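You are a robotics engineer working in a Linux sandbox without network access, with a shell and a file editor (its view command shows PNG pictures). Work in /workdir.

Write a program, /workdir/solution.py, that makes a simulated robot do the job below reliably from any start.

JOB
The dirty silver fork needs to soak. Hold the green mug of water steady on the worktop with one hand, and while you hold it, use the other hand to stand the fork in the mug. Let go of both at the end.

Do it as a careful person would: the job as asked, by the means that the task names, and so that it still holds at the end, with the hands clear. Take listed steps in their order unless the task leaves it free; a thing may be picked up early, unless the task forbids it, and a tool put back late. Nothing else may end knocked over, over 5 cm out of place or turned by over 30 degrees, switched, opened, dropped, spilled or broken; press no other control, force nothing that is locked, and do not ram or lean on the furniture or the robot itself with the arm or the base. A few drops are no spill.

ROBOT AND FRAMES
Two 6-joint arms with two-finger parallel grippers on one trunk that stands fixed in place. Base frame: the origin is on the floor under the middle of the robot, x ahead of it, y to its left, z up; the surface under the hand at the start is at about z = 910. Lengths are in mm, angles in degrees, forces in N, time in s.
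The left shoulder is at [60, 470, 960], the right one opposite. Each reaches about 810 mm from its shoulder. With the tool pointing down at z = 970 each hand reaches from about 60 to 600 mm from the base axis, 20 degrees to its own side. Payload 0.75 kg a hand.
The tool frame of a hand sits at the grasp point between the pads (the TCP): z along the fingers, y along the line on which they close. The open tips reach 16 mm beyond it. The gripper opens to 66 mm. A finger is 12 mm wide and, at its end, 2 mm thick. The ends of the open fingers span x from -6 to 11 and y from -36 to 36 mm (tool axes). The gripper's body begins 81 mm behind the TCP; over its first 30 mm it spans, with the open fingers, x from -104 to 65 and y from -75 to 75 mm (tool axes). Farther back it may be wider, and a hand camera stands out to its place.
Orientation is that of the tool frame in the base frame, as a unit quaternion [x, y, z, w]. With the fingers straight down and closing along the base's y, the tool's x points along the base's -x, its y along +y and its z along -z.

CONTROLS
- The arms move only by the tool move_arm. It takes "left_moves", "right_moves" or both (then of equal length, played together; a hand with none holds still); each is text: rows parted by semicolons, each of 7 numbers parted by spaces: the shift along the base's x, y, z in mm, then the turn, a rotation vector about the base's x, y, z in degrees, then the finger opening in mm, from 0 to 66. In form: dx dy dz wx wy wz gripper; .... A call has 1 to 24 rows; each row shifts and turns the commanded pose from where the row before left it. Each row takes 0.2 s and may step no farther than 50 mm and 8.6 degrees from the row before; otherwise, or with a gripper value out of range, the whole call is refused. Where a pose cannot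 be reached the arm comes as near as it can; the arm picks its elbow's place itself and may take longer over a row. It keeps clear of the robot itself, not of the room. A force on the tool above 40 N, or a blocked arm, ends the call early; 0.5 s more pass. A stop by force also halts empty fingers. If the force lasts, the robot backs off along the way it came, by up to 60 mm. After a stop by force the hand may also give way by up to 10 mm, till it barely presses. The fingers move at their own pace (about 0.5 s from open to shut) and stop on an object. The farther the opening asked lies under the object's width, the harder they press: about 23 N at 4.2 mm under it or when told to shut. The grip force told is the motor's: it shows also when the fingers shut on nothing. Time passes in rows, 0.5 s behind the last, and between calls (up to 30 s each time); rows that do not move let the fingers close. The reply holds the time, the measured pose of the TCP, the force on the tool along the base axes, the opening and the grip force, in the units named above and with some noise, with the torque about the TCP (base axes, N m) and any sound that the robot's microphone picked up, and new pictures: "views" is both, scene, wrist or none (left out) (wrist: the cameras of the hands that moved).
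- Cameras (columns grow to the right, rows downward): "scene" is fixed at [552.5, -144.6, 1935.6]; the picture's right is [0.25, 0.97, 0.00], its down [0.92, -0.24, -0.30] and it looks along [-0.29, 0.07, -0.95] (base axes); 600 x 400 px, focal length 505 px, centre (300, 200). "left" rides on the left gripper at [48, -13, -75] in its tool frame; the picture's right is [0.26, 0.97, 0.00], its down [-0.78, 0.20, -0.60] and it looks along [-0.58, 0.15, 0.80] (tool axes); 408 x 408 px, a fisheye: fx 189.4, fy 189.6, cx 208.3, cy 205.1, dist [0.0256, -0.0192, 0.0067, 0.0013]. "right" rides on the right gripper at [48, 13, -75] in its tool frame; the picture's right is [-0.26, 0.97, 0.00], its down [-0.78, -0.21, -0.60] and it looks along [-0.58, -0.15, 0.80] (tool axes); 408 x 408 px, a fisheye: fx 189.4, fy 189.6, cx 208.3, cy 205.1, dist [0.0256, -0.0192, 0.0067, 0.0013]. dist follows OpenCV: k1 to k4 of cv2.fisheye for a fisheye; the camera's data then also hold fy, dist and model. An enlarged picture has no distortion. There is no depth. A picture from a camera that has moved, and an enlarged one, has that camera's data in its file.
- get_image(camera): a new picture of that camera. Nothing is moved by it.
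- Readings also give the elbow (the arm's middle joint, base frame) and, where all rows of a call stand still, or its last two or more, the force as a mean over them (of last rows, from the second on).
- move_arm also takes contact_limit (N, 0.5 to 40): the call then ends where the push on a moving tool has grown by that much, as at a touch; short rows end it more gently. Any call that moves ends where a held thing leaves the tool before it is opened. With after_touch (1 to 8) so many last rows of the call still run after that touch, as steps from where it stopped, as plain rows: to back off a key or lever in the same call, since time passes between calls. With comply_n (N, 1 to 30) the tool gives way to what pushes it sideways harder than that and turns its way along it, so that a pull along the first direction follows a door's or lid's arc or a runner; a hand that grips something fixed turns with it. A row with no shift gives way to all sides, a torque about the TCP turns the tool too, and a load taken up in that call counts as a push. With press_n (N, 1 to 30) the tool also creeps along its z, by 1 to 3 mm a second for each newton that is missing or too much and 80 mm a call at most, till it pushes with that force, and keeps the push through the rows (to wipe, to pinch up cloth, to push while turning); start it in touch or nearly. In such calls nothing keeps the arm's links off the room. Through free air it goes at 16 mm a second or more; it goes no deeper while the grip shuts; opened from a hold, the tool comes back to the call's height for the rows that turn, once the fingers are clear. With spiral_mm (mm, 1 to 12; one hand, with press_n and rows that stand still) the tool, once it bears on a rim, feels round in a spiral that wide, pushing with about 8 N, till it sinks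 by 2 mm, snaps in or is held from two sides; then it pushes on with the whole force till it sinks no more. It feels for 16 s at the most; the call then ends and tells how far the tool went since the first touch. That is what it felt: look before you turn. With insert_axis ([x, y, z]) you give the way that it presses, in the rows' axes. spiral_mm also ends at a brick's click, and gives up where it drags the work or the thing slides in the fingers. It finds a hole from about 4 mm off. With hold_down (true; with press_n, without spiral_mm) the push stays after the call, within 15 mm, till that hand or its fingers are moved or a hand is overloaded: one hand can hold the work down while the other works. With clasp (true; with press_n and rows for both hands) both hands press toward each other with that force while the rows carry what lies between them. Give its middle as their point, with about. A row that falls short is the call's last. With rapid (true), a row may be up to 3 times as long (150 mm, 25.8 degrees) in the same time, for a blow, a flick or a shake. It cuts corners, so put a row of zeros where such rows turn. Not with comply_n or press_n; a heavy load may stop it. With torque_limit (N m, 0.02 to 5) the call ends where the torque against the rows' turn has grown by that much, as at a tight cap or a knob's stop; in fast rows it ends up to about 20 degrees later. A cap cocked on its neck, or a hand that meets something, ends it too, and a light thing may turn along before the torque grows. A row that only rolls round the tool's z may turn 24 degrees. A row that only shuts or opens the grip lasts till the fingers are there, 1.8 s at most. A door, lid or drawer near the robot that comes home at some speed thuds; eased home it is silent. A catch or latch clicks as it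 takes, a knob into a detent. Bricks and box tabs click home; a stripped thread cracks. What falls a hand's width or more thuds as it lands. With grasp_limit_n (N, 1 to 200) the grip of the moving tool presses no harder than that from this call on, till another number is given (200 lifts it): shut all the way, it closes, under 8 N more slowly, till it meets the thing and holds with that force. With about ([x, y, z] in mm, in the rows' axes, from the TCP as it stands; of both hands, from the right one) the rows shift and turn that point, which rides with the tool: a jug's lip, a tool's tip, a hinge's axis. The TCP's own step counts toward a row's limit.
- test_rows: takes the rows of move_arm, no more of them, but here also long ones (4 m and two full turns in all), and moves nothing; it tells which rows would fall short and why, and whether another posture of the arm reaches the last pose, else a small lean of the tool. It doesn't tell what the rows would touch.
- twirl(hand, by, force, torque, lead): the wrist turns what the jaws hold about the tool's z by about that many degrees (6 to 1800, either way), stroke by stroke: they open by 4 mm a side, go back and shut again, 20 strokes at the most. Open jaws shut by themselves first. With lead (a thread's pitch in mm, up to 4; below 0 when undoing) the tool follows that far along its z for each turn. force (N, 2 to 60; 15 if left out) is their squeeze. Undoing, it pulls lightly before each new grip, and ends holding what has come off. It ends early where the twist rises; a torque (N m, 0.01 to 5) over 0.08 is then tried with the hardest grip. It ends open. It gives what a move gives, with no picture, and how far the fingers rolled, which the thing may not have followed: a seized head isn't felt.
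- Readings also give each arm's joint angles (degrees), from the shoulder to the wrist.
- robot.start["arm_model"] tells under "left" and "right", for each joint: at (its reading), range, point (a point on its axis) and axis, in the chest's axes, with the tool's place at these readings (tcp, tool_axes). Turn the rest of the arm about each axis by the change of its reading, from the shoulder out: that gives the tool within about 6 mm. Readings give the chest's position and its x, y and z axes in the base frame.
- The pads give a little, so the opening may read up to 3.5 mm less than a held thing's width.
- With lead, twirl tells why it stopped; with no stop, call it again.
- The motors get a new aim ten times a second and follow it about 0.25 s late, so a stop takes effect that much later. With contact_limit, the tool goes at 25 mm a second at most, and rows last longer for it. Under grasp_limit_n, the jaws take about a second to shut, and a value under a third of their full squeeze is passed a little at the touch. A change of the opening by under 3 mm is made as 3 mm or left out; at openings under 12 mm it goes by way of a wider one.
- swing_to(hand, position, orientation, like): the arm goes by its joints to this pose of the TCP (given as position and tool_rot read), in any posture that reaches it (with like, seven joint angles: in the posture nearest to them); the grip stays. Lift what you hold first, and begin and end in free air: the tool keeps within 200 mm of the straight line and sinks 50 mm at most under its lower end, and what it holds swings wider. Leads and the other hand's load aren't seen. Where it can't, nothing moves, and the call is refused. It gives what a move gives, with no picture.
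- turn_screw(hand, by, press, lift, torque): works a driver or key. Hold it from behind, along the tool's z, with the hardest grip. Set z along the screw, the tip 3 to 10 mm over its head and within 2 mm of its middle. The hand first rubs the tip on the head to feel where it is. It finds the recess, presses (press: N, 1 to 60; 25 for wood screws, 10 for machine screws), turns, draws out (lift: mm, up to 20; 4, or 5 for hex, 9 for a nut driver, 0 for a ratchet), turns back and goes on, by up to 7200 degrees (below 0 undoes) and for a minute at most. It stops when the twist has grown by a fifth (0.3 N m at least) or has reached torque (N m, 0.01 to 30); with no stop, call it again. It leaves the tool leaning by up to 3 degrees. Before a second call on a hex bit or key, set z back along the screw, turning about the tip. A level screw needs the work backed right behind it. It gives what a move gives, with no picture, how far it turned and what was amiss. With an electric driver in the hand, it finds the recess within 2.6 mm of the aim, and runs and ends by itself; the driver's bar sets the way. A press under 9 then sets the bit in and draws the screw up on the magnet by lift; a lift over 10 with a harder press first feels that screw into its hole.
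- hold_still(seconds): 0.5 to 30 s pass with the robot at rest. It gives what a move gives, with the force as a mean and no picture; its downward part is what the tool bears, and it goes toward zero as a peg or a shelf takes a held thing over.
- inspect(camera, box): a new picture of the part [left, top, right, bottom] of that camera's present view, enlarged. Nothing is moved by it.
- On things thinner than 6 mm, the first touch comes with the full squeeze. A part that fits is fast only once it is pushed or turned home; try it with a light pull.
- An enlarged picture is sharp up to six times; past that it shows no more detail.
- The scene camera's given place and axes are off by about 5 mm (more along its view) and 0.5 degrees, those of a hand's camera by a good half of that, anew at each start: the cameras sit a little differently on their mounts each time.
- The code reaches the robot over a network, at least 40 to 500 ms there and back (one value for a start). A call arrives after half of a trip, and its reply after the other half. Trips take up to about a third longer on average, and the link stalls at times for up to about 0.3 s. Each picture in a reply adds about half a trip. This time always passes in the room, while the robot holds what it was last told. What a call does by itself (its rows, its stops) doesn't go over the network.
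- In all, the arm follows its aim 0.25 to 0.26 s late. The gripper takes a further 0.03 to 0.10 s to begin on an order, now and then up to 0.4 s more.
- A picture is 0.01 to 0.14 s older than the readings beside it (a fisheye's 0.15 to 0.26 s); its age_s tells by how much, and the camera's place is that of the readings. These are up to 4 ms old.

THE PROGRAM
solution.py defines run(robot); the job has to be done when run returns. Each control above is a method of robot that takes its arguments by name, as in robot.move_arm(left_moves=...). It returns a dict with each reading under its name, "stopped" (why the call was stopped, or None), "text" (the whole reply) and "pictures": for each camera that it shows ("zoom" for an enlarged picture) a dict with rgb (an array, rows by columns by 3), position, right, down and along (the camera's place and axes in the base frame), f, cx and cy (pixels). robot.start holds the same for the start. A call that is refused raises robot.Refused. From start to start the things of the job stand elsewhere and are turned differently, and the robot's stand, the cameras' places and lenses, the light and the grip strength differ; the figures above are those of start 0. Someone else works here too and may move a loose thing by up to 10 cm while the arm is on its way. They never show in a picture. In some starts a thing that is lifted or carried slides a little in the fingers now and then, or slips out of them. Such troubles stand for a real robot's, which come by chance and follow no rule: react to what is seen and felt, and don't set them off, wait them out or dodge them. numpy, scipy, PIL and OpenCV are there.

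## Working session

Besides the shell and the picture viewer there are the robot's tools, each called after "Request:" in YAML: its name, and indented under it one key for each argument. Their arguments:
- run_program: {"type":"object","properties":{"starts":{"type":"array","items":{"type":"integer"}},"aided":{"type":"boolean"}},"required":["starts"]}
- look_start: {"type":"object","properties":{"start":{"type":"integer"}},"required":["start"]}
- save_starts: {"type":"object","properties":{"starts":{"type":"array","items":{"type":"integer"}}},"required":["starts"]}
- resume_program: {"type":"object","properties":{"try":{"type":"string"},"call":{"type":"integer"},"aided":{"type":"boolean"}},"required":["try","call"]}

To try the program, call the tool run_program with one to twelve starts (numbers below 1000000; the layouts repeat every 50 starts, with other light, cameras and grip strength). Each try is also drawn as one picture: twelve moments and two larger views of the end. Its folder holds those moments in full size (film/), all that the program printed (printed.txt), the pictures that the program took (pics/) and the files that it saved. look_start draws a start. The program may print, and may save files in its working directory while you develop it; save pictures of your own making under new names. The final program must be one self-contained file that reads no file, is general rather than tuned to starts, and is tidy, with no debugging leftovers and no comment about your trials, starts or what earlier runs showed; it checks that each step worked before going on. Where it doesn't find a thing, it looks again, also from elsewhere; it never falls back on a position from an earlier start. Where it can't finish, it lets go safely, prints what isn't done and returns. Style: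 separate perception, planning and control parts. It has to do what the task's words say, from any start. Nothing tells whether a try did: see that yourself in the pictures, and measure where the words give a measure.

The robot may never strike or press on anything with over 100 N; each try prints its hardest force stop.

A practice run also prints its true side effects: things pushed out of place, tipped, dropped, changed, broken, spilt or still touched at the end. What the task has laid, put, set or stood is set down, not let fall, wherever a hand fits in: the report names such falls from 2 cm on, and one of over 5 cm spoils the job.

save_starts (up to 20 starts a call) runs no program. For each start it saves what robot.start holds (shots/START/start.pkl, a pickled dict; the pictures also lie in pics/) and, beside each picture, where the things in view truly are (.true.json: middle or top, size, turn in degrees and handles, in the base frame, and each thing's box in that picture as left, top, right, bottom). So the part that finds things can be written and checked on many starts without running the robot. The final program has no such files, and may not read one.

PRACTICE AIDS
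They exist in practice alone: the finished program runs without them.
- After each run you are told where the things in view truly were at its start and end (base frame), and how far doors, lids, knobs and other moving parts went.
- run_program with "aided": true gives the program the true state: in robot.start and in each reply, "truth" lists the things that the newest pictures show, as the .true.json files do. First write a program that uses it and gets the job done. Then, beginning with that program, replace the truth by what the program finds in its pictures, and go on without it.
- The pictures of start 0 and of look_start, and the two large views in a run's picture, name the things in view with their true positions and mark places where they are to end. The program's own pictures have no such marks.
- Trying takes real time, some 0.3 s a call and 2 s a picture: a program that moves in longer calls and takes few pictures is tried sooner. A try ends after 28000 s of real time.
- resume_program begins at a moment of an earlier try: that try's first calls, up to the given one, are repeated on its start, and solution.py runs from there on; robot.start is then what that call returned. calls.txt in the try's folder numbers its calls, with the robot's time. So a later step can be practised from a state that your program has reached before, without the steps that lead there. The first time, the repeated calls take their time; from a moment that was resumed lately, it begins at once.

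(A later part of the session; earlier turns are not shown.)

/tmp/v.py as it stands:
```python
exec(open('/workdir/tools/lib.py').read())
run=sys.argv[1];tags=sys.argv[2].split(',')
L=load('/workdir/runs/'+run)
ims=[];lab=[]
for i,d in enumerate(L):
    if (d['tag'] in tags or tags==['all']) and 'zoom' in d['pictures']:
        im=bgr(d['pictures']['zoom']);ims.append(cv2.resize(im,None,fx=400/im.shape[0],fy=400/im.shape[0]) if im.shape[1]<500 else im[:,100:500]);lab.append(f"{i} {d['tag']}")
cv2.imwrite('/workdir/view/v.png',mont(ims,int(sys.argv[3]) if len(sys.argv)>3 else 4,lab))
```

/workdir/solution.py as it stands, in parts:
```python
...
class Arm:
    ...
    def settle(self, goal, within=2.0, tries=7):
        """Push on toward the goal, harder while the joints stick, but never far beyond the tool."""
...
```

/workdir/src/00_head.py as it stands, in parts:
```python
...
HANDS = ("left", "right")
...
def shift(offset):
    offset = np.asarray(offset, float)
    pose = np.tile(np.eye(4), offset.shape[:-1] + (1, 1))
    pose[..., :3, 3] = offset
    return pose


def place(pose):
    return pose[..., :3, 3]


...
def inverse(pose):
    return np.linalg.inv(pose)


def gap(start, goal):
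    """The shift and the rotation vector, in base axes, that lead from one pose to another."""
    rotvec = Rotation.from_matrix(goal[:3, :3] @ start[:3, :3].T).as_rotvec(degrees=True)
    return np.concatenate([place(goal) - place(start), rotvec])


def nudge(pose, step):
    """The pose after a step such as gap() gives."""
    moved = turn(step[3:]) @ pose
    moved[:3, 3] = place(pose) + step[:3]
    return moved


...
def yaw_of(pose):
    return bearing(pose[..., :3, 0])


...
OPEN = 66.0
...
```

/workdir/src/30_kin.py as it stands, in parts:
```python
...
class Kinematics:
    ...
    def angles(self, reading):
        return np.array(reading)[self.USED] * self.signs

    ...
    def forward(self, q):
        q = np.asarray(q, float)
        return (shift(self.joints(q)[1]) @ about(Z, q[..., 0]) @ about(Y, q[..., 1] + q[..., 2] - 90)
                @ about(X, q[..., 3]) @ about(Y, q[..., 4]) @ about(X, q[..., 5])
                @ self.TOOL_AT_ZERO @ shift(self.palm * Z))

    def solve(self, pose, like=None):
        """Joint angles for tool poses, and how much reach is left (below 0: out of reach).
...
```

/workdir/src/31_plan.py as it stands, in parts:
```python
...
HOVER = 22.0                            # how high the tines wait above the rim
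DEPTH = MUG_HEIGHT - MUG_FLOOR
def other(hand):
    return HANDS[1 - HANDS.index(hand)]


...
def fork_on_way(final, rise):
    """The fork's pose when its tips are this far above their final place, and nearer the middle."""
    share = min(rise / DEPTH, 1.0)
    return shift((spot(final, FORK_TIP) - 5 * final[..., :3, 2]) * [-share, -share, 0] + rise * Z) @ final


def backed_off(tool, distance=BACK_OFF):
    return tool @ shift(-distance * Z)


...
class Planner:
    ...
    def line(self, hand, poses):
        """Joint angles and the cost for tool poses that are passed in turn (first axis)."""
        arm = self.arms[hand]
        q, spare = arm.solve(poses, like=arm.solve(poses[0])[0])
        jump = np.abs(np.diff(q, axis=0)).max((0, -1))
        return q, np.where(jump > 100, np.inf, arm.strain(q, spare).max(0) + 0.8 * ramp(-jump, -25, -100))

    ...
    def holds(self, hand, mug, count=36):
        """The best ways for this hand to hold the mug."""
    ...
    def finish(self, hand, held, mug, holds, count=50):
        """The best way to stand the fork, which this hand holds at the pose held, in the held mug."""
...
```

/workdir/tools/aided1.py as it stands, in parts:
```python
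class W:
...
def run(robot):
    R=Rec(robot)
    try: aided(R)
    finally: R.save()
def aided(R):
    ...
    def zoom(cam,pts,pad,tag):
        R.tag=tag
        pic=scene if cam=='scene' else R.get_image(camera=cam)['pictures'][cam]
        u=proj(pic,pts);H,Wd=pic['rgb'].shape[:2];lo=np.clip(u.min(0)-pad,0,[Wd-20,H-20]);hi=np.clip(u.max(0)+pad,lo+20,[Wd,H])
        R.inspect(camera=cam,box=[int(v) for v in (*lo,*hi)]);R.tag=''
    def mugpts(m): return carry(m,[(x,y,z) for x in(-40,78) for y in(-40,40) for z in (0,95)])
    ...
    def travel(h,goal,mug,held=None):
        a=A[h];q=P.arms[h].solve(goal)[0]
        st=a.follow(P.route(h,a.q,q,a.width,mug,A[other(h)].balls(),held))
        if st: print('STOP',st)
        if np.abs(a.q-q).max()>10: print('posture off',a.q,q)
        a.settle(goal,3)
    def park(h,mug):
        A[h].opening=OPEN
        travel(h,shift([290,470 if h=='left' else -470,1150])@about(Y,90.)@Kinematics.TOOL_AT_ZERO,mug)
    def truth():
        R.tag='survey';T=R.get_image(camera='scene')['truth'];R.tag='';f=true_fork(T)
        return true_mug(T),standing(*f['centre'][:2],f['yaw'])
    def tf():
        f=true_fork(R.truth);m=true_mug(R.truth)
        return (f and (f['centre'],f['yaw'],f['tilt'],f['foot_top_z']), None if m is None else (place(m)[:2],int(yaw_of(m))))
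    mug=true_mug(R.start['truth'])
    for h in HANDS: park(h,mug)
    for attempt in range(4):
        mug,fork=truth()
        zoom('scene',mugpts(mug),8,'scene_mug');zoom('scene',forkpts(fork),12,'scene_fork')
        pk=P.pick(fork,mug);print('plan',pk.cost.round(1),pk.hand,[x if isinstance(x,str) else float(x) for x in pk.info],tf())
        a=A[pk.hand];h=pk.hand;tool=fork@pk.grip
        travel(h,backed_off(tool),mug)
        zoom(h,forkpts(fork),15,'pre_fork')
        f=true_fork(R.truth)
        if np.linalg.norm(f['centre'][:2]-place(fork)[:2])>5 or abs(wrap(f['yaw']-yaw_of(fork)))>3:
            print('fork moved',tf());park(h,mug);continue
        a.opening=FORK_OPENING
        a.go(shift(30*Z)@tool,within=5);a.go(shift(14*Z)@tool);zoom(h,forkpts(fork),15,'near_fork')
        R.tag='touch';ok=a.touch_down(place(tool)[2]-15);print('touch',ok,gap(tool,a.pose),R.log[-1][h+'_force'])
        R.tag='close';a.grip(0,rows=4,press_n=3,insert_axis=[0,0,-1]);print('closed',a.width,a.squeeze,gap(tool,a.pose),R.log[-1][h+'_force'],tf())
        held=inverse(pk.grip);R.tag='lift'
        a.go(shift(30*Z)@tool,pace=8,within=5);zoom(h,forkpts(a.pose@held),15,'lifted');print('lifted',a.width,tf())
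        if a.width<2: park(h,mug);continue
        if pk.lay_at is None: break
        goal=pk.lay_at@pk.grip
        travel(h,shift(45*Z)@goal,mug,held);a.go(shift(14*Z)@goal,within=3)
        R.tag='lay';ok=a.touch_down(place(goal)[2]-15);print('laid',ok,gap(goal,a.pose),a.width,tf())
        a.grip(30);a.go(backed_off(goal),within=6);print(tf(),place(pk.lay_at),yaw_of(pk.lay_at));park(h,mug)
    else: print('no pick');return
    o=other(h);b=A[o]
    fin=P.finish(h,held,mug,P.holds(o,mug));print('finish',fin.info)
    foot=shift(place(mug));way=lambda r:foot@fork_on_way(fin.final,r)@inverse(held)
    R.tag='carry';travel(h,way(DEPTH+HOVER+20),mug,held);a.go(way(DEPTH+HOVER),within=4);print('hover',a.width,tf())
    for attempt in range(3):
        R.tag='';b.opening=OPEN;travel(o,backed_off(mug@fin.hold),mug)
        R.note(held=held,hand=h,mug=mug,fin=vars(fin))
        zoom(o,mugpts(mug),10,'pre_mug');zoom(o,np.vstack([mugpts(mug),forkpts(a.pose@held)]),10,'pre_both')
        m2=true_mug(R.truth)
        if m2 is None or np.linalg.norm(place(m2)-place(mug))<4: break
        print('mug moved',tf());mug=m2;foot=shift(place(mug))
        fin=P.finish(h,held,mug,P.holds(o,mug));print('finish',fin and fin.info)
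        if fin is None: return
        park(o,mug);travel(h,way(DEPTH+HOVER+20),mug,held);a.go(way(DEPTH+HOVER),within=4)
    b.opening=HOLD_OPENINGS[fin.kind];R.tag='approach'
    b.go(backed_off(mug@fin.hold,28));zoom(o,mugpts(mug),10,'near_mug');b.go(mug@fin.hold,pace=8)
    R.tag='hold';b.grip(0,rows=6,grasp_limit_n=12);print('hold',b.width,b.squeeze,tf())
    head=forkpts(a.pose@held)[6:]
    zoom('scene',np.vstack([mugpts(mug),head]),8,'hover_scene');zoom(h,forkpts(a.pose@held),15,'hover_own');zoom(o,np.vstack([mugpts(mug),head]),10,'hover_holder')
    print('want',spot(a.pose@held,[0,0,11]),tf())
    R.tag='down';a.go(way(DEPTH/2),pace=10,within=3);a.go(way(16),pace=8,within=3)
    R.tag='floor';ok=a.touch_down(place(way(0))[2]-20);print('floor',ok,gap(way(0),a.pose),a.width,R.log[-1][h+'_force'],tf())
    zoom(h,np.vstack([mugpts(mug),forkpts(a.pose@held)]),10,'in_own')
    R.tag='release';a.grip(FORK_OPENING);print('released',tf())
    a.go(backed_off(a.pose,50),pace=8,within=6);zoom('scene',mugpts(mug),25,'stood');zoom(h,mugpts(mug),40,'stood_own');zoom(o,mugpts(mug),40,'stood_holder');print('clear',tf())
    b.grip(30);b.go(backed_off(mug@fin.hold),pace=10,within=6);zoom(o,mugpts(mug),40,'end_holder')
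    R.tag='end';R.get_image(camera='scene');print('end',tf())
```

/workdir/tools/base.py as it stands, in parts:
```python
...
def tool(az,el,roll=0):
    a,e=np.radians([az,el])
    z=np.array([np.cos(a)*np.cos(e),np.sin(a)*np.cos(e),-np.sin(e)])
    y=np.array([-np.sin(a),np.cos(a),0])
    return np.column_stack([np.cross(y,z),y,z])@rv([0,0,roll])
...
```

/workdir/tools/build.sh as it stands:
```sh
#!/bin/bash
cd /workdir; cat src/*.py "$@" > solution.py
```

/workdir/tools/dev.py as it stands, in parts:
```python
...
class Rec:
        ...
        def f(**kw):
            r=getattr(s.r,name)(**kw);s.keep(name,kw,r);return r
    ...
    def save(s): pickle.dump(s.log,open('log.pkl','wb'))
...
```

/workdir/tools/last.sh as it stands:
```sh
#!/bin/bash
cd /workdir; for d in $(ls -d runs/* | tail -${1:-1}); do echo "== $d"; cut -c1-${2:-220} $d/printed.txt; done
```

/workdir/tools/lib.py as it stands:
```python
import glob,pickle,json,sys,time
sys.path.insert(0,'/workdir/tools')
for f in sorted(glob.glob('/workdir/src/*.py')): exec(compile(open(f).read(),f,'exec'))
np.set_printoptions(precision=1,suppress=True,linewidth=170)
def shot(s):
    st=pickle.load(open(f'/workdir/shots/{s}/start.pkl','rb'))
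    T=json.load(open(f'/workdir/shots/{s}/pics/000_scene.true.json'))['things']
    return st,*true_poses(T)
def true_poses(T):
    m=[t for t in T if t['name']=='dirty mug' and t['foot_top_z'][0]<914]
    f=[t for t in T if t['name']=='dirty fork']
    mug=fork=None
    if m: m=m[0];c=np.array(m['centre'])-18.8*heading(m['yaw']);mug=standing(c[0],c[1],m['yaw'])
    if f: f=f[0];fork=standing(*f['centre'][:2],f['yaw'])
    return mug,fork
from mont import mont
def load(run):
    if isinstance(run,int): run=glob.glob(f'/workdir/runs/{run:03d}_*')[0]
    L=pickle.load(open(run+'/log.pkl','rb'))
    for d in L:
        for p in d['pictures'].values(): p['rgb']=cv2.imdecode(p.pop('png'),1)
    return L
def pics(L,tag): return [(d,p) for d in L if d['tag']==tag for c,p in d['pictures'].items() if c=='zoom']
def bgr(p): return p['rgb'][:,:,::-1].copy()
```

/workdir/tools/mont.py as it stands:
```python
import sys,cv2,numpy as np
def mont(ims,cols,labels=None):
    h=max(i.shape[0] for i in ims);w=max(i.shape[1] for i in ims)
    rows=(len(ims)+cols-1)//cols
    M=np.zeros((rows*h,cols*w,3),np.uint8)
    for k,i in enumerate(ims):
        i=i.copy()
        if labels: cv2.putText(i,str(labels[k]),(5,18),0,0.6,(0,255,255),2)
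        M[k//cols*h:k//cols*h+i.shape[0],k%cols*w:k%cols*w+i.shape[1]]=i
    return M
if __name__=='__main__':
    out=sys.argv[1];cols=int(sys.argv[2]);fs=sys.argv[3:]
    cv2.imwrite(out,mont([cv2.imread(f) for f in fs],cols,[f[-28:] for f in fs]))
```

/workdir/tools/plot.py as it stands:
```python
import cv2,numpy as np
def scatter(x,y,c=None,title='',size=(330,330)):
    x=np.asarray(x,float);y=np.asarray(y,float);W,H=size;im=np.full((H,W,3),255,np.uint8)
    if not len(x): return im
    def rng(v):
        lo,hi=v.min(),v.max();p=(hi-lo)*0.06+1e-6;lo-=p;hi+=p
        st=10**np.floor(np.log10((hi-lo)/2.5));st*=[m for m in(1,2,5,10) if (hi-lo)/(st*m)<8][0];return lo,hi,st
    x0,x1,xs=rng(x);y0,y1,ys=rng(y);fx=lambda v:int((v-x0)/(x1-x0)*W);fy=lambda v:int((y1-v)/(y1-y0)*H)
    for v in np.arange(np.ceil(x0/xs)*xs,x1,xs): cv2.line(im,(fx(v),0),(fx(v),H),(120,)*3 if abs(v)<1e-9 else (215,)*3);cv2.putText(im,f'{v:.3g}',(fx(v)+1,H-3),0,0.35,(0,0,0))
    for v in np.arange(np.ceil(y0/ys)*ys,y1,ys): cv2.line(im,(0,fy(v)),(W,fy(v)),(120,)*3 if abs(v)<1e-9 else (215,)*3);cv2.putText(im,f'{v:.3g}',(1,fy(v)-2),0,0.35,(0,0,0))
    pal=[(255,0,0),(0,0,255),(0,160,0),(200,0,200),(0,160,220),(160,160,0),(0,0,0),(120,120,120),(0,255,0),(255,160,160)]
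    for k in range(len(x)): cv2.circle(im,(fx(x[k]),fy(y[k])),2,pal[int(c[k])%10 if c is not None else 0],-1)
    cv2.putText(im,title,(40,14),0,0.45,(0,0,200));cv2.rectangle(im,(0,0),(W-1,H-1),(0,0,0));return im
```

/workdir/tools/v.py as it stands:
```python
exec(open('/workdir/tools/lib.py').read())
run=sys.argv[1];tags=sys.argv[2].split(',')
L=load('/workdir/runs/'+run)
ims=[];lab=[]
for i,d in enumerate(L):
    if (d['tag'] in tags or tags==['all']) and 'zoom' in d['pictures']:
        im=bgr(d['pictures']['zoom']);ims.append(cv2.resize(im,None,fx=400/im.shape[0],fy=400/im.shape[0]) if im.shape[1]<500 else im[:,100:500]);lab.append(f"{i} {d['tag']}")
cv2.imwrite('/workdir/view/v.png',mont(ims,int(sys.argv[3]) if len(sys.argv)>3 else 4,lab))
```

```bash
cd /workdir && cat > src/40_control.py <<'E'
# ======================================================================================
# Control
# ======================================================================================

class Arm:
    """Moves one arm. Its joints are soft and stick, so the command has to lead each joint by
    its play in the way that it goes, and every move starts from where the tool was read."""

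    ROWS = 24

    def __init__(self, robot, kinematics):
        self.robot, self.kinematics, self.hand = robot, kinematics, kinematics.hand
        self.opening, self.lead = OPEN, np.zeros(6)
        self.read(robot.start)

    @staticmethod
    def play(q):
        """How far the command must be ahead of each joint to move it."""
        return np.array([0.1, 1.0 + 0.013 * q[1], 0.6, 0.3, 0.35, 0.05])

    @staticmethod
    def sag(q):
        """How far the command must be off each joint to bear the arm's weight."""
        return np.array([0.0, -0.8 - 0.02 * q[1], 0.0, 0.0, 0.0, 0.0])

    def read(self, reply):
        self.pose = shift(reply[self.hand + "_position"])
        self.pose[:3, :3] = Rotation.from_quat(reply[self.hand + "_tool_rot"]).as_matrix()
        self.q = self.kinematics.solve(self.pose, like=self.kinematics.angles(reply[self.hand + "_joint angles"]))[0]
        self.width = reply[self.hand + "_width"]
        self.squeeze = reply[self.hand + "_finger_force"]

    def balls(self, held=None):
        return self.kinematics.balls(self.q, self.width, held)

    def send(self, steps, **options):
        """Command these steps, one a row. Returns why the arm was stopped, or None."""
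        for first in range(0, len(steps), self.ROWS):
            rows = ";".join(" ".join(f"{v:.3f}" for v in (*step, self.opening))
                            for step in steps[first:first + self.ROWS])
            reply = self.robot.move_arm(**{self.hand + "_moves": rows}, **options)
            self.read(reply)
            if reply["stopped"]:
                self.lead = np.clip(-self.sag(self.q), -self.play(self.q), self.play(self.q))
                return reply["stopped"]
        return None

    def track(self, path):
        """Go through these joint angles, one set a row."""
        lead, aims = self.lead, [self.q + self.lead + self.sag(self.q)]
        for before, q in zip([self.q] + list(path), path):
            lead = np.clip(lead + 12 * (q - before), -self.play(q), self.play(q))
            aims.append(q + lead + self.sag(q))
        poses, steps = self.kinematics.forward(aims), []
        for step in map(gap, poses, poses[1:]):
            parts = int(max(np.linalg.norm(step[:3]) / 36, np.linalg.norm(step[3:]) / 7)) + 1
            steps += [step / parts] * parts
        stopped = self.send(steps + [np.zeros(6)])
        if not stopped:
            self.lead = np.clip(path[-1] + lead - self.q, -self.play(self.q), self.play(self.q))
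        return stopped

    def follow(self, path, pace=28.0):
        """Go along a path of joint angles at about pace mm a row, easing in and out."""
        path = np.concatenate([[self.q], path[1:]])
        poses = self.kinematics.forward(path)
        legs = np.array(list(map(gap, poses, poses[1:])))
        lengths = np.max([np.linalg.norm(legs[:, :3], axis=1), 4.5 * np.linalg.norm(legs[:, 3:], axis=1),
                          4 * np.abs(np.diff(path, axis=0)).max(1)], 0) / pace + 1e-6
        marks = np.concatenate([[0], np.cumsum(lengths)])
        rows = int(np.ceil(marks[-1])) + (2 if marks[-1] > 2 else 1)
        speeds = np.minimum(np.minimum(np.arange(rows) + 0.4, rows - 0.3 - np.arange(rows)) / 2, 1)
        passed = np.cumsum(speeds) / speeds.sum() * marks[-1]
        return self.track(np.stack([np.interp(passed, marks, joint) for joint in path.T], -1))

    def straight(self, goal, pace=15.0):
        """Go to the goal along a straight line."""
        step, path = gap(self.pose, goal), [self.q]
        for share in np.linspace(0, 1, 2 + int(np.abs(step).max() / 6))[1:]:
            path.append(self.kinematics.solve(nudge(self.pose, share * step), like=path[-1])[0])
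        return self.follow(np.array(path), pace)

    def go(self, goal, pace=15.0, within=2.5, tries=5):
        """Go straight to the goal, again while the soft joints leave the tool off it."""
        lag = np.zeros(3)
        for _ in range(tries):
            stopped = self.straight(goal, pace)
            error = gap(self.pose, goal)
            lag += error[:3]
            if stopped or np.linalg.norm(lag) > 35 or np.linalg.norm(error * [1, 1, 1, 1.5, 1.5, 1.5]) < within:
                break
        return stopped

    def sink(self, rows=8):
        """Creep straight down while nothing bears the tool. Returns how far it sank."""
        pose, q = self.pose, self.q
        self.send(np.zeros((rows, 6)), press_n=3, insert_axis=[0, 0, -1])
        self.lead = np.clip(self.lead + 12 * (self.q - q), -self.play(q), self.play(q))
        return place(pose)[2] - place(self.pose)[2]

    def touch_down(self, floor):
        """Creep down till the tool, or what it holds, rests on something. False if it passes the floor."""
        while self.sink() > 0.8:
            if place(self.pose)[2] < floor:
                return False
        return True

    def grip(self, opening, rows=3, **options):
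        self.opening = opening
        return self.send(np.zeros((rows, 6)), **options)


E
cat > tools/exp_slack.py <<'E'
def run(robot):
    R=Rec(robot);P=Planner(R.start);A={h:Arm(R,P.arms[h]) for h in HANDS};R.arms=A;out=[]
    rng=np.random.default_rng(1)
    for h in HANDS:
        a=A[h];K=a.kinematics;sg=-1 if h=='left' else 1
        for q in ([10,-20,100,10,70,10],[30,15,75,-40,45,-60],[30,30,60,10,25,30],[30,42,45,10,25,30],[30,32,45,60,50,30]):
            q=np.array(q,float);q[0]*=sg
            a.follow(np.linspace(a.q,q,20));T=K.forward(q);seq=[(a.q-q,gap(T,a.pose))]
            for g in (T,backed_off(T,30),backed_off(T,15),T,shift([3,-4,0])@backed_off(T,5),shift(25*Z)@backed_off(T,5),backed_off(T,5)):
                e=[]
                for k in range(3):
                    st=a.straight(g);e.append(gap(g,a.pose)[:3])
                    if st: print('stop',q)
                seq.append((a.q-K.solve(g,like=a.q)[0],np.array(e)))
            out.append((h,q,seq))
        a.follow(np.linspace(a.q,[0,-20,95,0,105,0],20))
    pickle.dump(out,open('slack.pkl','wb'))
E
tools/build.sh tools/dev.py tools/exp_slack.py
```

```text
(no output)
```

Request:
run_program:
  starts: [1]
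  aided: true

```text
start 1: the program ran to its end; ended at 381 s after 224 calls; force stops 0; side effects: none; picture: runs/010_start1/film.png
truly, at the start (base frame, mm): dirty mug middle [368.0, 121.0, 957.0], turned -170.0 degrees; dirty fork middle [506.0, -28.0, 921.0], turned -141.0 degrees; mug coffee top [386.0, 124.0, 917.0], turned -170.0 degrees; dirty spoon middle [350.0, -298.0, 919.0], turned -90.0 degrees; dirty mug middle [540.0, 362.0, 963.0], turned -90.0 degrees; dishwasher program dial middle [240.0, 179.0, 777.0], turned to 0.0 degrees (shut 0.0, open 240.0); round trivet middle [538.0, 376.0, 913.0], turned -90.0 degrees
truly, at the end (base frame, mm): dirty mug middle [368.0, 121.0, 957.0], turned -170.0 degrees; dirty fork middle [506.0, -28.0, 921.0], turned -141.0 degrees; mug coffee top [386.0, 124.0, 917.0], turned -170.0 degrees; sink stopper middle [285.0, 621.0, 918.0], turned -105.0 degrees; dirty spoon middle [350.0, -298.0, 919.0], turned -90.0 degrees; dirty mug middle [540.0, 362.0, 963.0], turned -90.0 degrees; round trivet middle [538.0, 376.0, 913.0], turned -90.0 degrees; cereal bowl middle [585.0, -575.0, 944.0], turned -90.0 degrees; cucumber end middle [601.0, -575.0, 924.0], turned -90.0 degrees; dirty tumbler middle [540.0, -715.0, 956.0], turned -90.0 degrees; top drawer middle [462.0, -462.0, 779.0], slid to 0.0 (shut 0.0, open 475.0); dirty dinner plate middle [625.0, -355.0, 922.0], turned -90.0 degrees
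truly, parts that move: dishwasher program dial turns from 0 (shut) to 240 (open) degrees: 0 at the start, 0 to 0 on the way, 0 at the end; disposer button slides from 0 (shut) to 6 (open) mm: -0 at the start, -0 to -0 on the way, -0 at the end; top drawer slides from 0 (shut) to 475 (open) mm: 0 at the start, 0 to 0 on the way, 0 at the end
```

```bash
cd /workdir && cat > /tmp/s.py <<'E'
exec(open('/workdir/tools/lib.py').read())
out=pickle.load(open(sorted(glob.glob('/workdir/runs/*/slack.pkl'))[-1],'rb'))
for h,q,seq in out:
    print(h[0],q,'arrive',seq[0][0],seq[0][1][:3])
    print('    ',' | '.join(' '.join(f'{np.linalg.norm(v[:2]):.0f}/{v[2]:+.0f}' for v in e) for dq,e in seq[1:]))
E
python3 /tmp/s.py
```

```text
l [-10. -20. 100.  10.  70.  10.] arrive [-0.   0.4  0.3 -0.2  0.  -0.1] [ 0.6 -0.9 -4.6]
     1/+1 1/-0 1/+0 | 1/-1 1/+0 1/-2 | 2/-2 1/-1 0/+1 | 2/-2 2/-2 0/+1 | 2/+2 2/+0 3/+0 | 0/+2 0/-0 2/+0 | 0/+1 2/-0 2/+0
l [-30.  15.  75. -40.  45. -60.] arrive [-0.1  0.4 -1.1  2.3  0.5 -2.6] [ 2.6  1.2 -0.2]
     3/+3 1/+2 0/+2 | 1/-2 1/+0 1/-0 | 0/+1 1/+1 1/-2 | 1/-1 1/+1 1/+1 | 1/+2 1/+3 0/-1 | 1/+2 0/+2 1/+2 | 1/-2 1/+3 1/-2
l [-30.  30.  60.  10.  25.  30.] arrive [-0.   0.7 -2.2 -1.5  2.9  2. ] [-0.1 -1.5  0.3]
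     2/+0 0/+1 0/+1 | 1/+2 1/-1 2/+3 | 1/+1 1/+1 2/+2 | 1/-1 2/-0 1/-0 | 2/+4 1/-1 1/-2 | 3/+5 1/-3 1/+0 | 1/+2 1/-0 0/-1
l [-30.  42.  45.  10.  25.  30.] arrive [-0.1  0.4 -0.3  0.3  0.3 -0.2] [ 0.6 -0.6 -3.6]
     1/-2 1/+2 1/+2 | 3/+0 1/+1 2/-1 | 1/-1 1/-3 0/+3 | 2/-2 2/+2 2/-1 | 1/-4 2/+7 2/-1 | 1/+2 1/+3 1/-4 | 1/-2 1/-4 2/-4
l [-30.  32.  45.  60.  50.  30.] arrive [ 0.3 -0.6  0.7 -0.4 -0.5  0.4] [-0.4  2.4  1.2]
     2/+2 2/-3 1/+8 | 3/+3 0/+2 1/-2 | 3/+2 1/-0 1/+2 | 1/-0 2/-5 1/+0 | 2/+1 3/+5 1/-2 | 2/-5 1/+5 2/-13 | 2/+3 0/+1 1/-0
r [ 10. -20. 100.  10.  70.  10.] arrive [ 0.5  1.1  0.1 -0.2 -0.2  0.3] [ 3.   3.2 -7.4]
     1/+1 1/+2 1/+1 | 1/-3 2/+0 0/-2 | 3/-1 1/-2 1/+0 | 1/-1 1/-2 1/+2 | 2/+2 2/+2 2/-1 | 2/-1 1/-1 1/-1 | 2/+0 2/+1 1/+1
r [ 30.  15.  75. -40.  45. -60.] arrive [-0.3  0.5 -1.1  1.8  0.9 -2.1] [ 1.1 -0.4 -1. ]
     3/+5 2/-0 1/-1 | 2/-2 3/-4 2/+0 | 1/+0 1/-1 2/+1 | 1/-2 1/+1 1/-1 | 1/+1 0/+0 0/+1 | 3/+2 1/-1 1/-1 | 1/-0 0/+0 1/+0
r [30. 30. 60. 10. 25. 30.] arrive [ 0.2  0.8 -2.2 -2.3  2.4  2.7] [1.4 0.3 1.4]
     2/+2 1/-1 2/-2 | 1/-2 0/+0 1/-2 | 2/-2 2/+0 1/-1 | 3/-3 0/-3 2/+5 | 3/-1 3/-0 4/+0 | 1/+1 1/+3 1/-2 | 1/+0 1/+0 2/-1
r [30. 42. 45. 10. 25. 30.] arrive [-0.   0.2 -0.1 -0.   0.3  0.2] [ 0.3 -0.  -3.3]
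     1/+0 1/-0 0/+2 | 1/+1 1/+1 0/-1 | 2/-1 2/-1 1/-3 | 1/-2 1/+0 2/+0 | 3/+4 4/-0 2/-1 | 1/-3 2/-0 0/+2 | 0/+4 1/-2 1/-3
r [30. 32. 45. 60. 50. 30.] arrive [ 0.4  0.2 -1.4 -1.1 -0.3  1.7] [-0.8  2.8  6.1]
     1/+5 1/-3 1/-3 | 0/+2 1/-1 2/-2 | 2/-3 1/+0 2/+4 | 1/+1 1/-5 1/-2 | 1/+3 2/+1 0/-1 | 1/-4 0/+1 1/+2 | 1/+1 1/+2 2/-2
```

```bash
cd /workdir && python3 - <<'E'
s=open('/workdir/tools/aided1.py').read()
s=s.replace('''        if st: print('STOP',st)
        if np.abs(a.q-q).max()>10: print('posture off',a.q,q)
        a.settle(goal,3)
''','''        if st: print('STOP',st[:70]);return st
        if np.abs(a.q-q).max()>10: print('posture off',a.q,q)
        if np.linalg.norm(gap(a.pose,goal)[:3])>6: a.go(goal,within=6)
''')
s=s.replace("for attempt in range(4):","for attempt in range(6):")
s=s.replace("a.go(shift(30*Z)@tool,within=5);a.go(shift(14*Z)@tool)","a.go(shift(16*Z)@tool,within=4)")
s=s.replace("        if pk.lay_at is None: break\n","""        if pk.lay_at is None:
            o=other(h);b=A[o]
            fin=P.finish(h,held,mug,P.holds(o,mug));print('finish',fin.info)
            foot=shift(place(mug));way=lambda r:foot@fork_on_way(fin.final,r)@inverse(held)
            R.tag='carry';travel(h,way(DEPTH+HOVER+5),mug,held);print('hover',a.width,tf())
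            if a.width<2: park(h,mug);continue
            break
""")
s=s.replace("travel(h,shift(45*Z)@goal,mug,held);a.go(shift(14*Z)@goal,within=3)","travel(h,shift(30*Z)@goal,mug,held)\n        if a.width<2: park(h,mug);continue\n        a.go(shift(12*Z)@goal,within=4)")
a=s.index("    o=other(h);b=A[o]\n    fin=P.finish");b=s.index("    for attempt in range(3):")
s=s[:a]+s[b:]
s=s.replace("travel(h,way(DEPTH+HOVER+20),mug,held);a.go(way(DEPTH+HOVER),within=4)","travel(h,way(DEPTH+HOVER+5),mug,held)")
s=s.replace("b.go(backed_off(mug@fin.hold,28));zoom(o,mugpts(mug),10,'near_mug');b.go(mug@fin.hold,pace=8)","b.go(backed_off(mug@fin.hold,28),within=3.5);zoom(o,mugpts(mug),10,'near_mug');b.go(mug@fin.hold,pace=8,within=3.5);print('at mug',gap(mug@fin.hold,b.pose))")
s=s.replace("pace=10,within=3)","pace=10,within=4)").replace("pace=8,within=3)","pace=8,within=4)")
s=s.replace("""        return (f and (f['centre'],f['yaw'],f['tilt'],f['foot_top_z']), None if m is None else (place(m)[:2],int(yaw_of(m))))""","""        return ('F %d %d %d y%d t%d z%d'%(*f['centre'],f['yaw'],f['tilt'],f['foot_top_z'][0]) if f else 'F-')+(' M-' if m is None else ' M %d %d y%d'%(*place(m)[:2],yaw_of(m)))""")
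s=s.replace("def run(robot):\n","LOG=[]\ndef print(*a): LOG.append(' '.join(map(str,a)))\ndef run(robot):\n").replace("finally: R.save()","finally: R.save();open('log.txt','w').write('\\n'.join(LOG)+'\\n')")
open('/workdir/tools/aided1.py','w').write(s)
E
sed -i 's#\$d/printed.txt#$d/printed.txt $(ls $d/log.txt 2>/dev/null)#' tools/last.sh; tools/build.sh tools/dev.py tools/aided1.py; python3 -c "import solution"
```

```text
(no output)
```

Request:
run_program:
  starts: [0,3,4,5,6,7]
  aided: true

```text
start 0: the program ran to its end; ended at 105 s after 61 calls; force stops 0; side effects: none; picture: runs/011_start0/film.png
truly, at the start (base frame, mm): dirty mug middle [410.0, 220.0, 957.0], turned -43.0 degrees; dirty fork middle [447.0, -51.0, 921.0], turned -40.0 degrees; dirty spoon middle [400.0, -283.0, 919.0], turned -90.0 degrees; dirty mug middle [590.0, 362.0, 963.0], turned -90.0 degrees; round trivet middle [588.0, 376.0, 913.0], turned -90.0 degrees; dishwasher program dial middle [290.0, 179.0, 777.0], turned to 0.0 degrees (shut 0.0, open 240.0); cereal bowl middle [635.0, -575.0, 944.0], turned -90.0 degrees; sink stopper middle [335.0, 621.0, 918.0], turned -105.0 degrees; top drawer middle [512.0, -462.0, 779.0], slid to 0.0 (shut 0.0, open 475.0); cucumber end middle [651.0, -575.0, 924.0], turned -90.0 degrees; dirty tumbler middle [590.0, -715.0, 956.0], turned -90.0 degrees
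truly, at the end (base frame, mm): dirty mug middle [408.0, 220.0, 957.0], turned -41.0 degrees; dirty fork middle [399.0, 261.0, 997.0], turned -105.0 degrees; mug coffee top [395.0, 232.0, 917.0], turned -41.0 degrees; dirty mug middle [590.0, 362.0, 963.0], turned -90.0 degrees; round trivet middle [588.0, 376.0, 913.0], turned -90.0 degrees; sink stopper middle [335.0, 621.0, 918.0], turned -105.0 degrees; disposer button middle [780.0, 325.0, 923.0], slid to -0.0 (shut 0.0, open 6.0); dish rack middle [820.0, -10.0, 973.0], turned -90.0 degrees
truly, parts that move: dishwasher program dial turns from 0 (shut) to 240 (open) degrees: 0 at the start, 0 to 0 on the way, 0 at the end; top drawer slides from 0 (shut) to 475 (open) mm: 0 at the start, 0 to 0 on the way, 0 at the end; disposer button slides from 0 (shut) to 6 (open) mm: -0 at the start, -0 to -0 on the way, -0 at the end

start 3: the program ran to its end; ended at 148 s after 92 calls; force stops 0; side effects: none; picture: runs/011_start3/film.png
truly, at the start (base frame, mm): dirty mug middle [514.0, 119.0, 957.0], turned 100.0 degrees; dirty fork middle [317.0, -101.0, 921.0], turned 44.0 degrees; mug coffee top [517.0, 101.0, 917.0], turned 100.0 degrees; sink stopper middle [285.0, 621.0, 918.0], turned -105.0 degrees; dirty spoon middle [350.0, -436.0, 919.0], turned -90.0 degrees
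truly, at the end (base frame, mm): dirty mug middle [518.0, 118.0, 957.0], turned 99.0 degrees; dirty fork middle [488.0, 83.0, 1009.0], turned 32.0 degrees; mug coffee top [521.0, 100.0, 917.0], turned 99.0 degrees; dirty mug middle [540.0, 362.0, 963.0], turned -90.0 degrees; round trivet middle [538.0, 376.0, 913.0], turned -90.0 degrees; disposer button middle [730.0, 325.0, 923.0], slid to -0.0 (shut 0.0, open 6.0); dish rack middle [770.0, -10.0, 973.0], turned -90.0 degrees; washing-up liquid middle [885.0, 265.0, 1014.0], turned -78.0 degrees; lid middle [885.0, 265.0, 1111.0], turned -78.0 degrees; soap dish middle [762.0, 542.0, 920.0], turned -90.0 degrees
truly, parts that move: top drawer slides from 0 (shut) to 475 (open) mm: 0 at the start, 0 to 0 on the way, 0 at the end; dishwasher program dial turns from 0 (shut) to 240 (open) degrees: 0 at the start, 0 to 0 on the way, 0 at the end; second drawer slides from 0 (shut) to 475 (open) mm: 0 at the start, 0 to 0 on the way, 0 at the end; wall cupboard light button slides from 0 (shut) to 2 (open) mm: -0 at the start, -0 to -0 on the way, -0 at the end; disposer button slides from 0 (shut) to 6 (open) mm: -0 at the start, -0 to -0 on the way, -0 at the end

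start 4: the program ran to its end; ended at 78 s after 59 calls; force stops 0; side effects: none; picture: runs/011_start4/film.png
truly, at the start (base frame, mm): dirty mug middle [403.0, 53.0, 957.0], turned 48.0 degrees; dirty fork middle [511.0, -142.0, 921.0], turned 1.0 degrees; mug coffee top [391.0, 40.0, 917.0], turned 48.0 degrees; dirty spoon middle [400.0, -309.0, 919.0], turned -90.0 degrees; dishwasher program dial middle [290.0, 179.0, 777.0], turned to 0.0 degrees (shut 0.0, open 240.0)
truly, at the end (base frame, mm): dirty mug middle [403.0, 53.0, 957.0], turned 47.0 degrees; dirty fork middle [374.0, 17.0, 997.0], turned 49.0 degrees; mug coffee top [391.0, 40.0, 917.0], turned 47.0 degrees; dirty mug middle [590.0, 362.0, 963.0], turned -90.0 degrees; round trivet middle [588.0, 376.0, 913.0], turned -90.0 degrees; dirty spoon middle [400.0, -309.0, 919.0], turned -90.0 degrees; dish rack middle [820.0, -10.0, 973.0], turned -90.0 degrees
truly, parts that move: dishwasher program dial turns from 0 (shut) to 240 (open) degrees: 0 at the start, 0 to 0 on the way, 0 at the end; top drawer slides from 0 (shut) to 475 (open) mm: 0 at the start, 0 to 0 on the way, 0 at the end; second drawer slides from 0 (shut) to 475 (open) mm: 0 at the start, 0 to 0 on the way, 0 at the end; disposer button slides from 0 (shut) to 6 (open) mm: -0 at the start, -0 to -0 on the way, -0 at the end

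start 5: the program ran to its end; ended at 181 s after 118 calls; force stops 0; side effects: none; picture: runs/011_start5/film.png
truly, at the start (base frame, mm): dirty mug middle [417.0, 113.0, 957.0], turned -65.0 degrees; dirty fork middle [435.0, -108.0, 921.0], turned -20.0 degrees; mug coffee top [409.0, 129.0, 917.0], turned -65.0 degrees; dirty spoon middle [400.0, -266.0, 919.0], turned -90.0 degrees; dishwasher program dial middle [290.0, 179.0, 777.0], turned to 0.0 degrees (shut 0.0, open 240.0)
truly, at the end (base frame, mm): dirty mug middle [417.0, 113.0, 957.0], turned -65.0 degrees; dirty fork middle [436.0, -120.0, 921.0], turned -16.0 degrees; mug coffee top [409.0, 129.0, 917.0], turned -65.0 degrees; sink stopper middle [335.0, 621.0, 918.0], turned -105.0 degrees; dirty spoon middle [400.0, -266.0, 919.0], turned -90.0 degrees; dirty mug middle [590.0, 362.0, 963.0], turned -90.0 degrees; round trivet middle [588.0, 376.0, 913.0], turned -90.0 degrees; cereal bowl middle [635.0, -575.0, 944.0], turned -90.0 degrees; top drawer middle [512.0, -462.0, 779.0], slid to 0.0 (shut 0.0, open 475.0); cucumber end middle [651.0, -575.0, 924.0], turned -90.0 degrees; dirty tumbler middle [590.0, -715.0, 956.0], turned -90.0 degrees
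truly, parts that move: dishwasher program dial turns from 0 (shut) to 240 (open) degrees: 0 at the start, 0 to 0 on the way, 0 at the end; top drawer slides from 0 (shut) to 475 (open) mm: 0 at the start, 0 to 0 on the way, 0 at the end; dishwasher start button slides from 0 (shut) to 2 (open) mm: -0 at the start, -0 to -0 on the way, -0 at the end

start 6: the program ran to its end; ended at 113 s after 69 calls; force stops 0; side effects: none; picture: runs/011_start6/film.png
truly, at the start (base frame, mm): dirty mug middle [392.0, 121.0, 957.0], turned 122.0 degrees; dirty fork middle [507.0, -161.0, 921.0], turned -3.0 degrees; mug coffee top [401.0, 106.0, 917.0], turned 122.0 degrees; dirty spoon middle [400.0, -296.0, 919.0], turned -90.0 degrees; dishwasher program dial middle [290.0, 129.0, 777.0], turned to 0.0 degrees (shut 0.0, open 240.0); dirty mug middle [590.0, 312.0, 963.0], turned -90.0 degrees
truly, at the end (base frame, mm): dirty mug middle [392.0, 120.0, 957.0], turned 123.0 degrees; dirty fork middle [390.0, 79.0, 997.0], turned 70.0 degrees; mug coffee top [402.0, 105.0, 917.0], turned 123.0 degrees; dishwasher program dial middle [290.0, 129.0, 777.0], turned to 0.0 degrees (shut 0.0, open 240.0); dirty mug middle [590.0, 312.0, 963.0], turned -90.0 degrees; round trivet middle [588.0, 326.0, 913.0], turned -90.0 degrees; dirty spoon middle [400.0, -296.0, 919.0], turned -90.0 degrees; sink stopper middle [335.0, 571.0, 918.0], turned -105.0 degrees; dish rack middle [820.0, -60.0, 973.0], turned -90.0 degrees
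truly, parts that move: dishwasher program dial turns from 0 (shut) to 240 (open) degrees: 0 at the start, 0 to 0 on the way, 0 at the end; top drawer slides from 0 (shut) to 475 (open) mm: 0 at the start, 0 to 0 on the way, 0 at the end; second drawer slides from 0 (shut) to 475 (open) mm: 0 at the start, 0 to 0 on the way, 0 at the end; disposer button slides from 0 (shut) to 6 (open) mm: -0 at the start, -0 to -0 on the way, -0 at the end

start 7: the program ran to its end; ended at 87 s after 60 calls; force stops 0; side effects: mug tea tipped; mug tea was pushed out of place; picture: runs/011_start7/film.png
truly, at the start (base frame, mm): dirty mug middle [462.0, 145.0, 957.0], turned 42.0 degrees; dirty fork middle [460.0, -114.0, 921.0], turned -132.0 degrees; mug coffee top [449.0, 133.0, 917.0], turned 42.0 degrees; dirty mug middle [540.0, 312.0, 963.0], turned -90.0 degrees; round trivet middle [538.0, 326.0, 913.0], turned -90.0 degrees; dishwasher program dial middle [240.0, 129.0, 777.0], turned to 0.0 degrees (shut 0.0, open 240.0); dirty spoon middle [265.0, -400.0, 919.0], turned -90.0 degrees
truly, at the end (base frame, mm): dirty mug middle [464.0, 143.0, 957.0], turned 42.0 degrees; dirty fork middle [458.0, 156.0, 998.0], turned -105.0 degrees; mug coffee top [451.0, 131.0, 917.0], turned 42.0 degrees; dirty mug middle [535.0, 296.0, 961.0], turned -86.0 degrees; round trivet middle [538.0, 328.0, 913.0], turned -90.0 degrees; washing-up liquid middle [885.0, 215.0, 1014.0], turned -78.0 degrees; dish rack middle [770.0, -60.0, 973.0], turned -90.0 degrees
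truly, parts that move: dishwasher program dial turns from 0 (shut) to 240 (open) degrees: 0 at the start, 0 to 0 on the way, 0 at the end; top drawer slides from 0 (shut) to 475 (open) mm: 0 at the start, 0 to 0 on the way, 0 at the end; disposer button slides from 0 (shut) to 6 (open) mm: -0 at the start, -0 to -0 on the way, -0 at the end
```

```bash
cd /workdir; tools/last.sh 6 150
```

```text
== runs/011_start0
plan 2.4 left [-40.0, 60.0, 180.0, 0.0, 'T', 75.0, 0.0, 16.0, 50.0, 2.3, 0.0] F 447 -51 921 y-40 t0 z910 M 396 232 y-43
touch True [ 1.1 -5.6  1.  -1.3 -0.5 -0.1] [-4.4, 6.5, 4.1]
closed 8.2 23.1 [ 1.6 -6.3  1.  -1.6 -0.8 -0.5] [-1.9, 0.6, 6.5] F 447 -52 921 y-39 t0 z910 M 396 232 y-43
lifted 8.4 F 446 -46 950 y-39 t1 z937 M 396 232 y-43
finish ('T', 75, 0, 16, 50, 2.3, 0.0)
hover 8.4 F 401 266 1128 y-117 t110 z1032 M 396 232 y-43
at mug [ 0.9 -1.5 -2.7 -0.3 -0.1 -0.2]
hold 12.3 11.3 F 400 267 1125 y-119 t110 z1029 M 395 233 y-42
want [ 404.4  264.3 1128.6] F 400 267 1125 y-119 t110 z1029 M 396 233 y-42
floor True [-1.1 -0.  -0.4 -0.8 -2.6  0.1] 8.2 [3.0, 1.0, 9.6] F 396 253 1012 y-108 t112 z917 M 394 233 y-40
released F 402 267 1005 y-108 t123 z917 M 394 233 y-40
clear F 402 267 1005 y-109 t123 z918 M 395 232 y-40
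end F 399 261 997 y-105 t131 z917 M 393 232 y-40
== runs/011_start3
plan 0.1 right [-40.0, 60.0, 180.0, 0.0, 'H', 210.0, 0.0, 16.0, 50.0, 0.0, 0.1] F 317 -101 921 y44 t0 z910 M 517 100 y100
fork moved F 349 -184 921 y54 t0 z910 M 517 100 y100
plan 0.1 right [-40.0, 60.0, 180.0, 0.0, 'H', 210.0, 0.0, 16.0, 50.0, 0.0, 0.1] F 349 -184 921 y54 t0 z910 M 517 100 y100
touch True [ 5.1  5.6 -3.   1.4 -1.2 -0.1] [-0.2, -1.8, 13.5]
closed 8.0 28.4 [ 3.8  7.7 -3.1  1.7 -1.3 -0. ] [0.4, 2.6, 10.9] F 349 -183 921 y53 t0 z910 M 517 100 y100
lifted 0.0 F 343 -192 921 y55 t0 z910 M 517 100 y100
plan 0.1 right [-40.0, 60.0, 180.0, 0.0, 'H', 210.0, 0.0, 16.0, 50.0, 0.0, 0.1] F 343 -192 921 y55 t0 z910 M 517 100 y100
touch True [-1.3  0.6 -3.   0.2 -0.1 -0.2] [-0.7, -0.5, 6.6]
closed 8.3 29.1 [-0.8  1.7 -3.2  0.6 -0.3  0.1] [-0.4, 0.2, 3.6] F 343 -190 921 y54 t0 z910 M 517 100 y100
lifted 8.3 F 344 -191 953 y55 t1 z941 M 517 100 y100
finish ('H', 210, 0, 16, 50, 0.0, 0.1)
hover 8.3 F 487 89 1124 y30 t110 z1029 M 517 100 y100
at mug [ 1.3 -1.6 -0.5 -0.5  0.   0.1]
hold 14.7 11.2 F 487 91 1125 y29 t110 z1029 M 520 100 y98
want [ 491.9   88.7 1124.7] F 487 91 1124 y29 t110 z1029 M 520 100 y98
floor True [-3.4 -6.6  2.5  3.2 -2.7 -0.2] 8.3 [-1.7, -2.4, 8.1] F 493 84 1012 y32 t112 z918 M 520 99 y98
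released F 490 84 1011 y32 t114 z918 M 521 99 y99
clear F 490 83 1011 y32 t114 z918 M 521 99 y99
end F 488 83 1009 y32 t117 z917 M 520 99 y99
== runs/011_start4
plan 0.1 right [-40.0, 60.0, 180.0, 0.0, 'H', 225.0, 0.0, 16.0, 45.0, 0.1, 0.0] F 511 -142 921 y1 t0 z910 M 390 39 y48
touch True [ 1.3  3.7  0.7 -0.  -0.6  0.5] [3.8, 7.1, 9.5]
closed 8.5 22.8 [ 3.3  1.5  0.5  0.3 -0.8  0.3] [2.5, 3.3, 11.9] F 512 -149 922 y-2 t1 z910 M 390 39 y48
lifted 8.5 F 509 -147 950 y-2 t3 z937 M 390 39 y48
finish ('H', 225, 0, 16, 45, 0.1, 0.0)
hover 8.5 F 375 7 1128 y52 t111 z1032 M 390 39 y48
at mug [-0.8  0.3 -1.6  0.5  0.2  0.1]
hold 14.5 11.4 F 375 4 1129 y51 t111 z1033 M 390 39 y46
want [ 369.    15.3 1126.2] F 375 4 1129 y51 t111 z1033 M 390 39 y46
floor True [ 0.6 -4.4 -4.4  0.1 -0.4 -0.6] 8.3 [1.0, 2.0, 7.2] F 383 12 1013 y50 t110 z917 M 390 39 y46
released F 371 19 996 y43 t133 z917 M 390 39 y46
clear F 374 17 997 y49 t132 z917 M 390 39 y46
end F 374 17 997 y49 t132 z917 M 390 39 y46
== runs/011_start5
plan 1.0 left [-40.0, 48.0, 0.0, -5.0, 'H', 105.0, 180.0, 16.0, 44.0, 0.3, 0.0] F 435 -108 921 y-20 t0 z910 M 409 130 y-65
touch True [-0.1 -4.8  0.3 -1.2 -0.6 -0.3] [2.1, -5.8, 8.8]
closed 0.0 25.7 [-0.7 -4.2 -3.6 -1.2 -0.3 -0.6] [1.9, -9.9, 9.6] F 435 -109 921 y-20 t0 z910 M 409 130 y-65
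lifted 0.0 F 435 -109 921 y-20 t0 z910 M 409 130 y-65
plan 1.0 left [-40.0, 48.0, 0.0, -5.0, 'H', 105.0, 180.0, 16.0, 44.0, 0.3, 0.0] F 435 -109 921 y-20 t0 z910 M 409 130 y-65
touch True [ 0.9 -4.1  0.3 -1.1 -0.5 -0.2] [-1.0, -1.5, 7.6]
closed 0.0 26.3 [ 0.7 -4.  -3.7 -1.2 -0.5  0.1] [-0.1, -6.2, 10.6] F 435 -109 921 y-21 t0 z910 M 409 130 y-65
lifted 0.0 F 435 -109 921 y-21 t0 z910 M 409 130 y-65
plan 1.0 left [-40.0, 48.0, 0.0, -5.0, 'H', 105.0, 180.0, 16.0, 44.0, 0.3, 0.0] F 435 -109 921 y-21 t0 z910 M 409 130 y-65
touch True [ 4.1  0.6  3.7 -1.9 -1.8 -0.6] [5.5, -14.6, 8.1]
closed 0.0 25.6 [ 3.3  1.8 -3.8 -2.2 -1.3 -0.2] [1.1, -4.5, 6.9] F 435 -115 921 y-17 t0 z910 M 409 130 y-65
lifted 0.0 F 435 -115 921 y-17 t0 z910 M 409 130 y-65
plan 1.3 left [-40.0, 48.0, 0.0, -5.0, 'H', 105.0, 180.0, 16.0, 44.0, 0.3, 0.0] F 435 -115 921 y-17 t0 z910 M 409 130 y-65
touch True [-1.  -3.6  0.2 -1.1 -0.9 -0.3] [-0.6, -2.9, 7.5]
closed 0.0 25.8 [-1.1 -3.  -3.3 -0.8 -0.8 -0.3] [0.5, -4.2, 8.8] F 436 -115 921 y-18 t0 z910 M 409 130 y-65
lifted 0.0 F 436 -115 921 y-18 t0 z910 M 409 130 y-65
plan 1.2 left [-40.0, 48.0, 0.0, -5.0, 'H', 105.0, 180.0, 16.0, 44.0, 0.3, 0.0] F 436 -115 921 y-18 t0 z910 M 409 130 y-65
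touch True [ 2.6  0.1  4.   0.2 -1.  -0.4] [0.8, -5.1, 6.7]
closed 0.0 25.9 [ 1.8  0.5 -3.2  0.2 -0.6  0.1] [0.9, -9.0, 10.8] F 436 -117 921 y-16 t0 z910 M 409 130 y-65
lifted 0.0 F 436 -117 921 y-16 t0 z910 M 409 130 y-65
plan 1.4 left [-40.0, 48.0, 0.0, -5.0, 'H', 105.0, 180.0, 16.0, 44.0, 0.3, 0.0] F 436 -117 921 y-16 t0 z910 M 409 130 y-65
touch True [ 0.6 -1.   4.3 -0.5 -1.  -0.3] [2.4, -8.2, 10.7]
closed 0.0 26.1 [ 0.5 -0.7 -3.2 -0.5 -0.7  0.2] [3.0, -13.4, 12.3] F 436 -120 921 y-16 t0 z910 M 409 130 y-65
lifted 0.0 F 436 -120 921 y-16 t0 z910 M 409 130 y-65
no pick
== runs/011_start6
plan 0.1 right [-40.0, 60.0, 180.0, 0.0, 'H', 270.0, 0.0, 16.0, 47.0, 0.0, 0.1] F 507 -161 921 y-3 t0 z910 M 401 105 y122
fork moved F 535 -230 921 y1 t0 z910 M 401 105 y122
plan 0.1 right [-40.0, 60.0, 180.0, 0.0, 'H', 270.0, 0.0, 16.0, 47.0, 0.0, 0.1] F 535 -230 921 y1 t0 z910 M 401 105 y122
touch True [ 5.1  3.5 -0.3  0.3 -1.3  0. ] [1.1, 4.0, 7.9]
closed 8.2 32.9 [ 6.   3.8 -0.6  0.6 -1.6  0.2] [-0.8, 0.0, 6.1] F 535 -230 921 y-2 t1 z910 M 401 105 y122
lifted 8.2 F 530 -234 955 y-3 t1 z942 M 401 105 y122
finish ('H', 270, 0, 16, 47, 0.0, 0.1)
hover 7.8 F 410 63 1143 y99 t114 z1048 M 401 105 y122
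at mug [ 0.7 -0.8  0.6 -0.3 -0.3 -0. ]
hold 14.4 9.9 F 410 63 1138 y100 t113 z1043 M 403 106 y123
want [ 401.1   72.  1121.2] F 410 64 1138 y100 t113 z1043 M 404 106 y123
floor False [ -2.4  -4.  -20.3   2.7  -2.4  -0.2] 7.8 [-2.4, -0.8, 7.1] F 414 74 1008 y89 t119 z917 M 404 106 y123
released F 414 74 1008 y89 t119 z917 M 404 106 y123
clear F 414 74 1008 y89 t119 z917 M 404 106 y123
end F 390 79 997 y70 t132 z917 M 402 104 y123
== runs/011_start7
plan 1.4 right [-40.0, 105.0, 180.0, 0.0, 'H', 225.0, 140.0, 16.0, 40.0, 0.3, 1.1] F 460 -114 921 y-132 t0 z910 M 448 132 y42
touch True [ 1.9 -0.1  0.3  0.6 -0.5  0.2] [5.6, 5.7, 13.8]
closed 8.8 28.9 [-1.4  4.6  0.2  0.9 -0.5  0.3] [7.6, 7.4, 12.8] F 455 -108 921 y-130 t1 z910 M 448 132 y42
lifted 8.8 F 459 -114 952 y-130 t1 z941 M 448 132 y42
finish ('H', 225, 140, 16, 40, 0.3, 1.1)
hover 8.8 F 454 138 1121 y-172 t81 z1022 M 448 132 y42
at mug [-2.1 -6.2  7.6 -0.8 -0.7 -0.3]
hold 13.6 10.7 F 455 137 1129 y-177 t82 z1031 M 452 130 y42
want [ 470.6  131.7 1128.2] F 455 137 1130 y-177 t82 z1031 M 452 130 y43
floor True [ 0.   4.9 -2.2 -0.8 -0.3  0.4] 0.0 [3.2, 5.6, 9.0] F 456 155 999 y-104 t62 z908 M 448 129 y40
released F 458 155 999 y-105 t61 z908 M 450 130 y42
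clear F 458 156 998 y-105 t61 z908 M 450 130 y42
end F 458 156 998 y-105 t60 z908 M 450 130 y42
```

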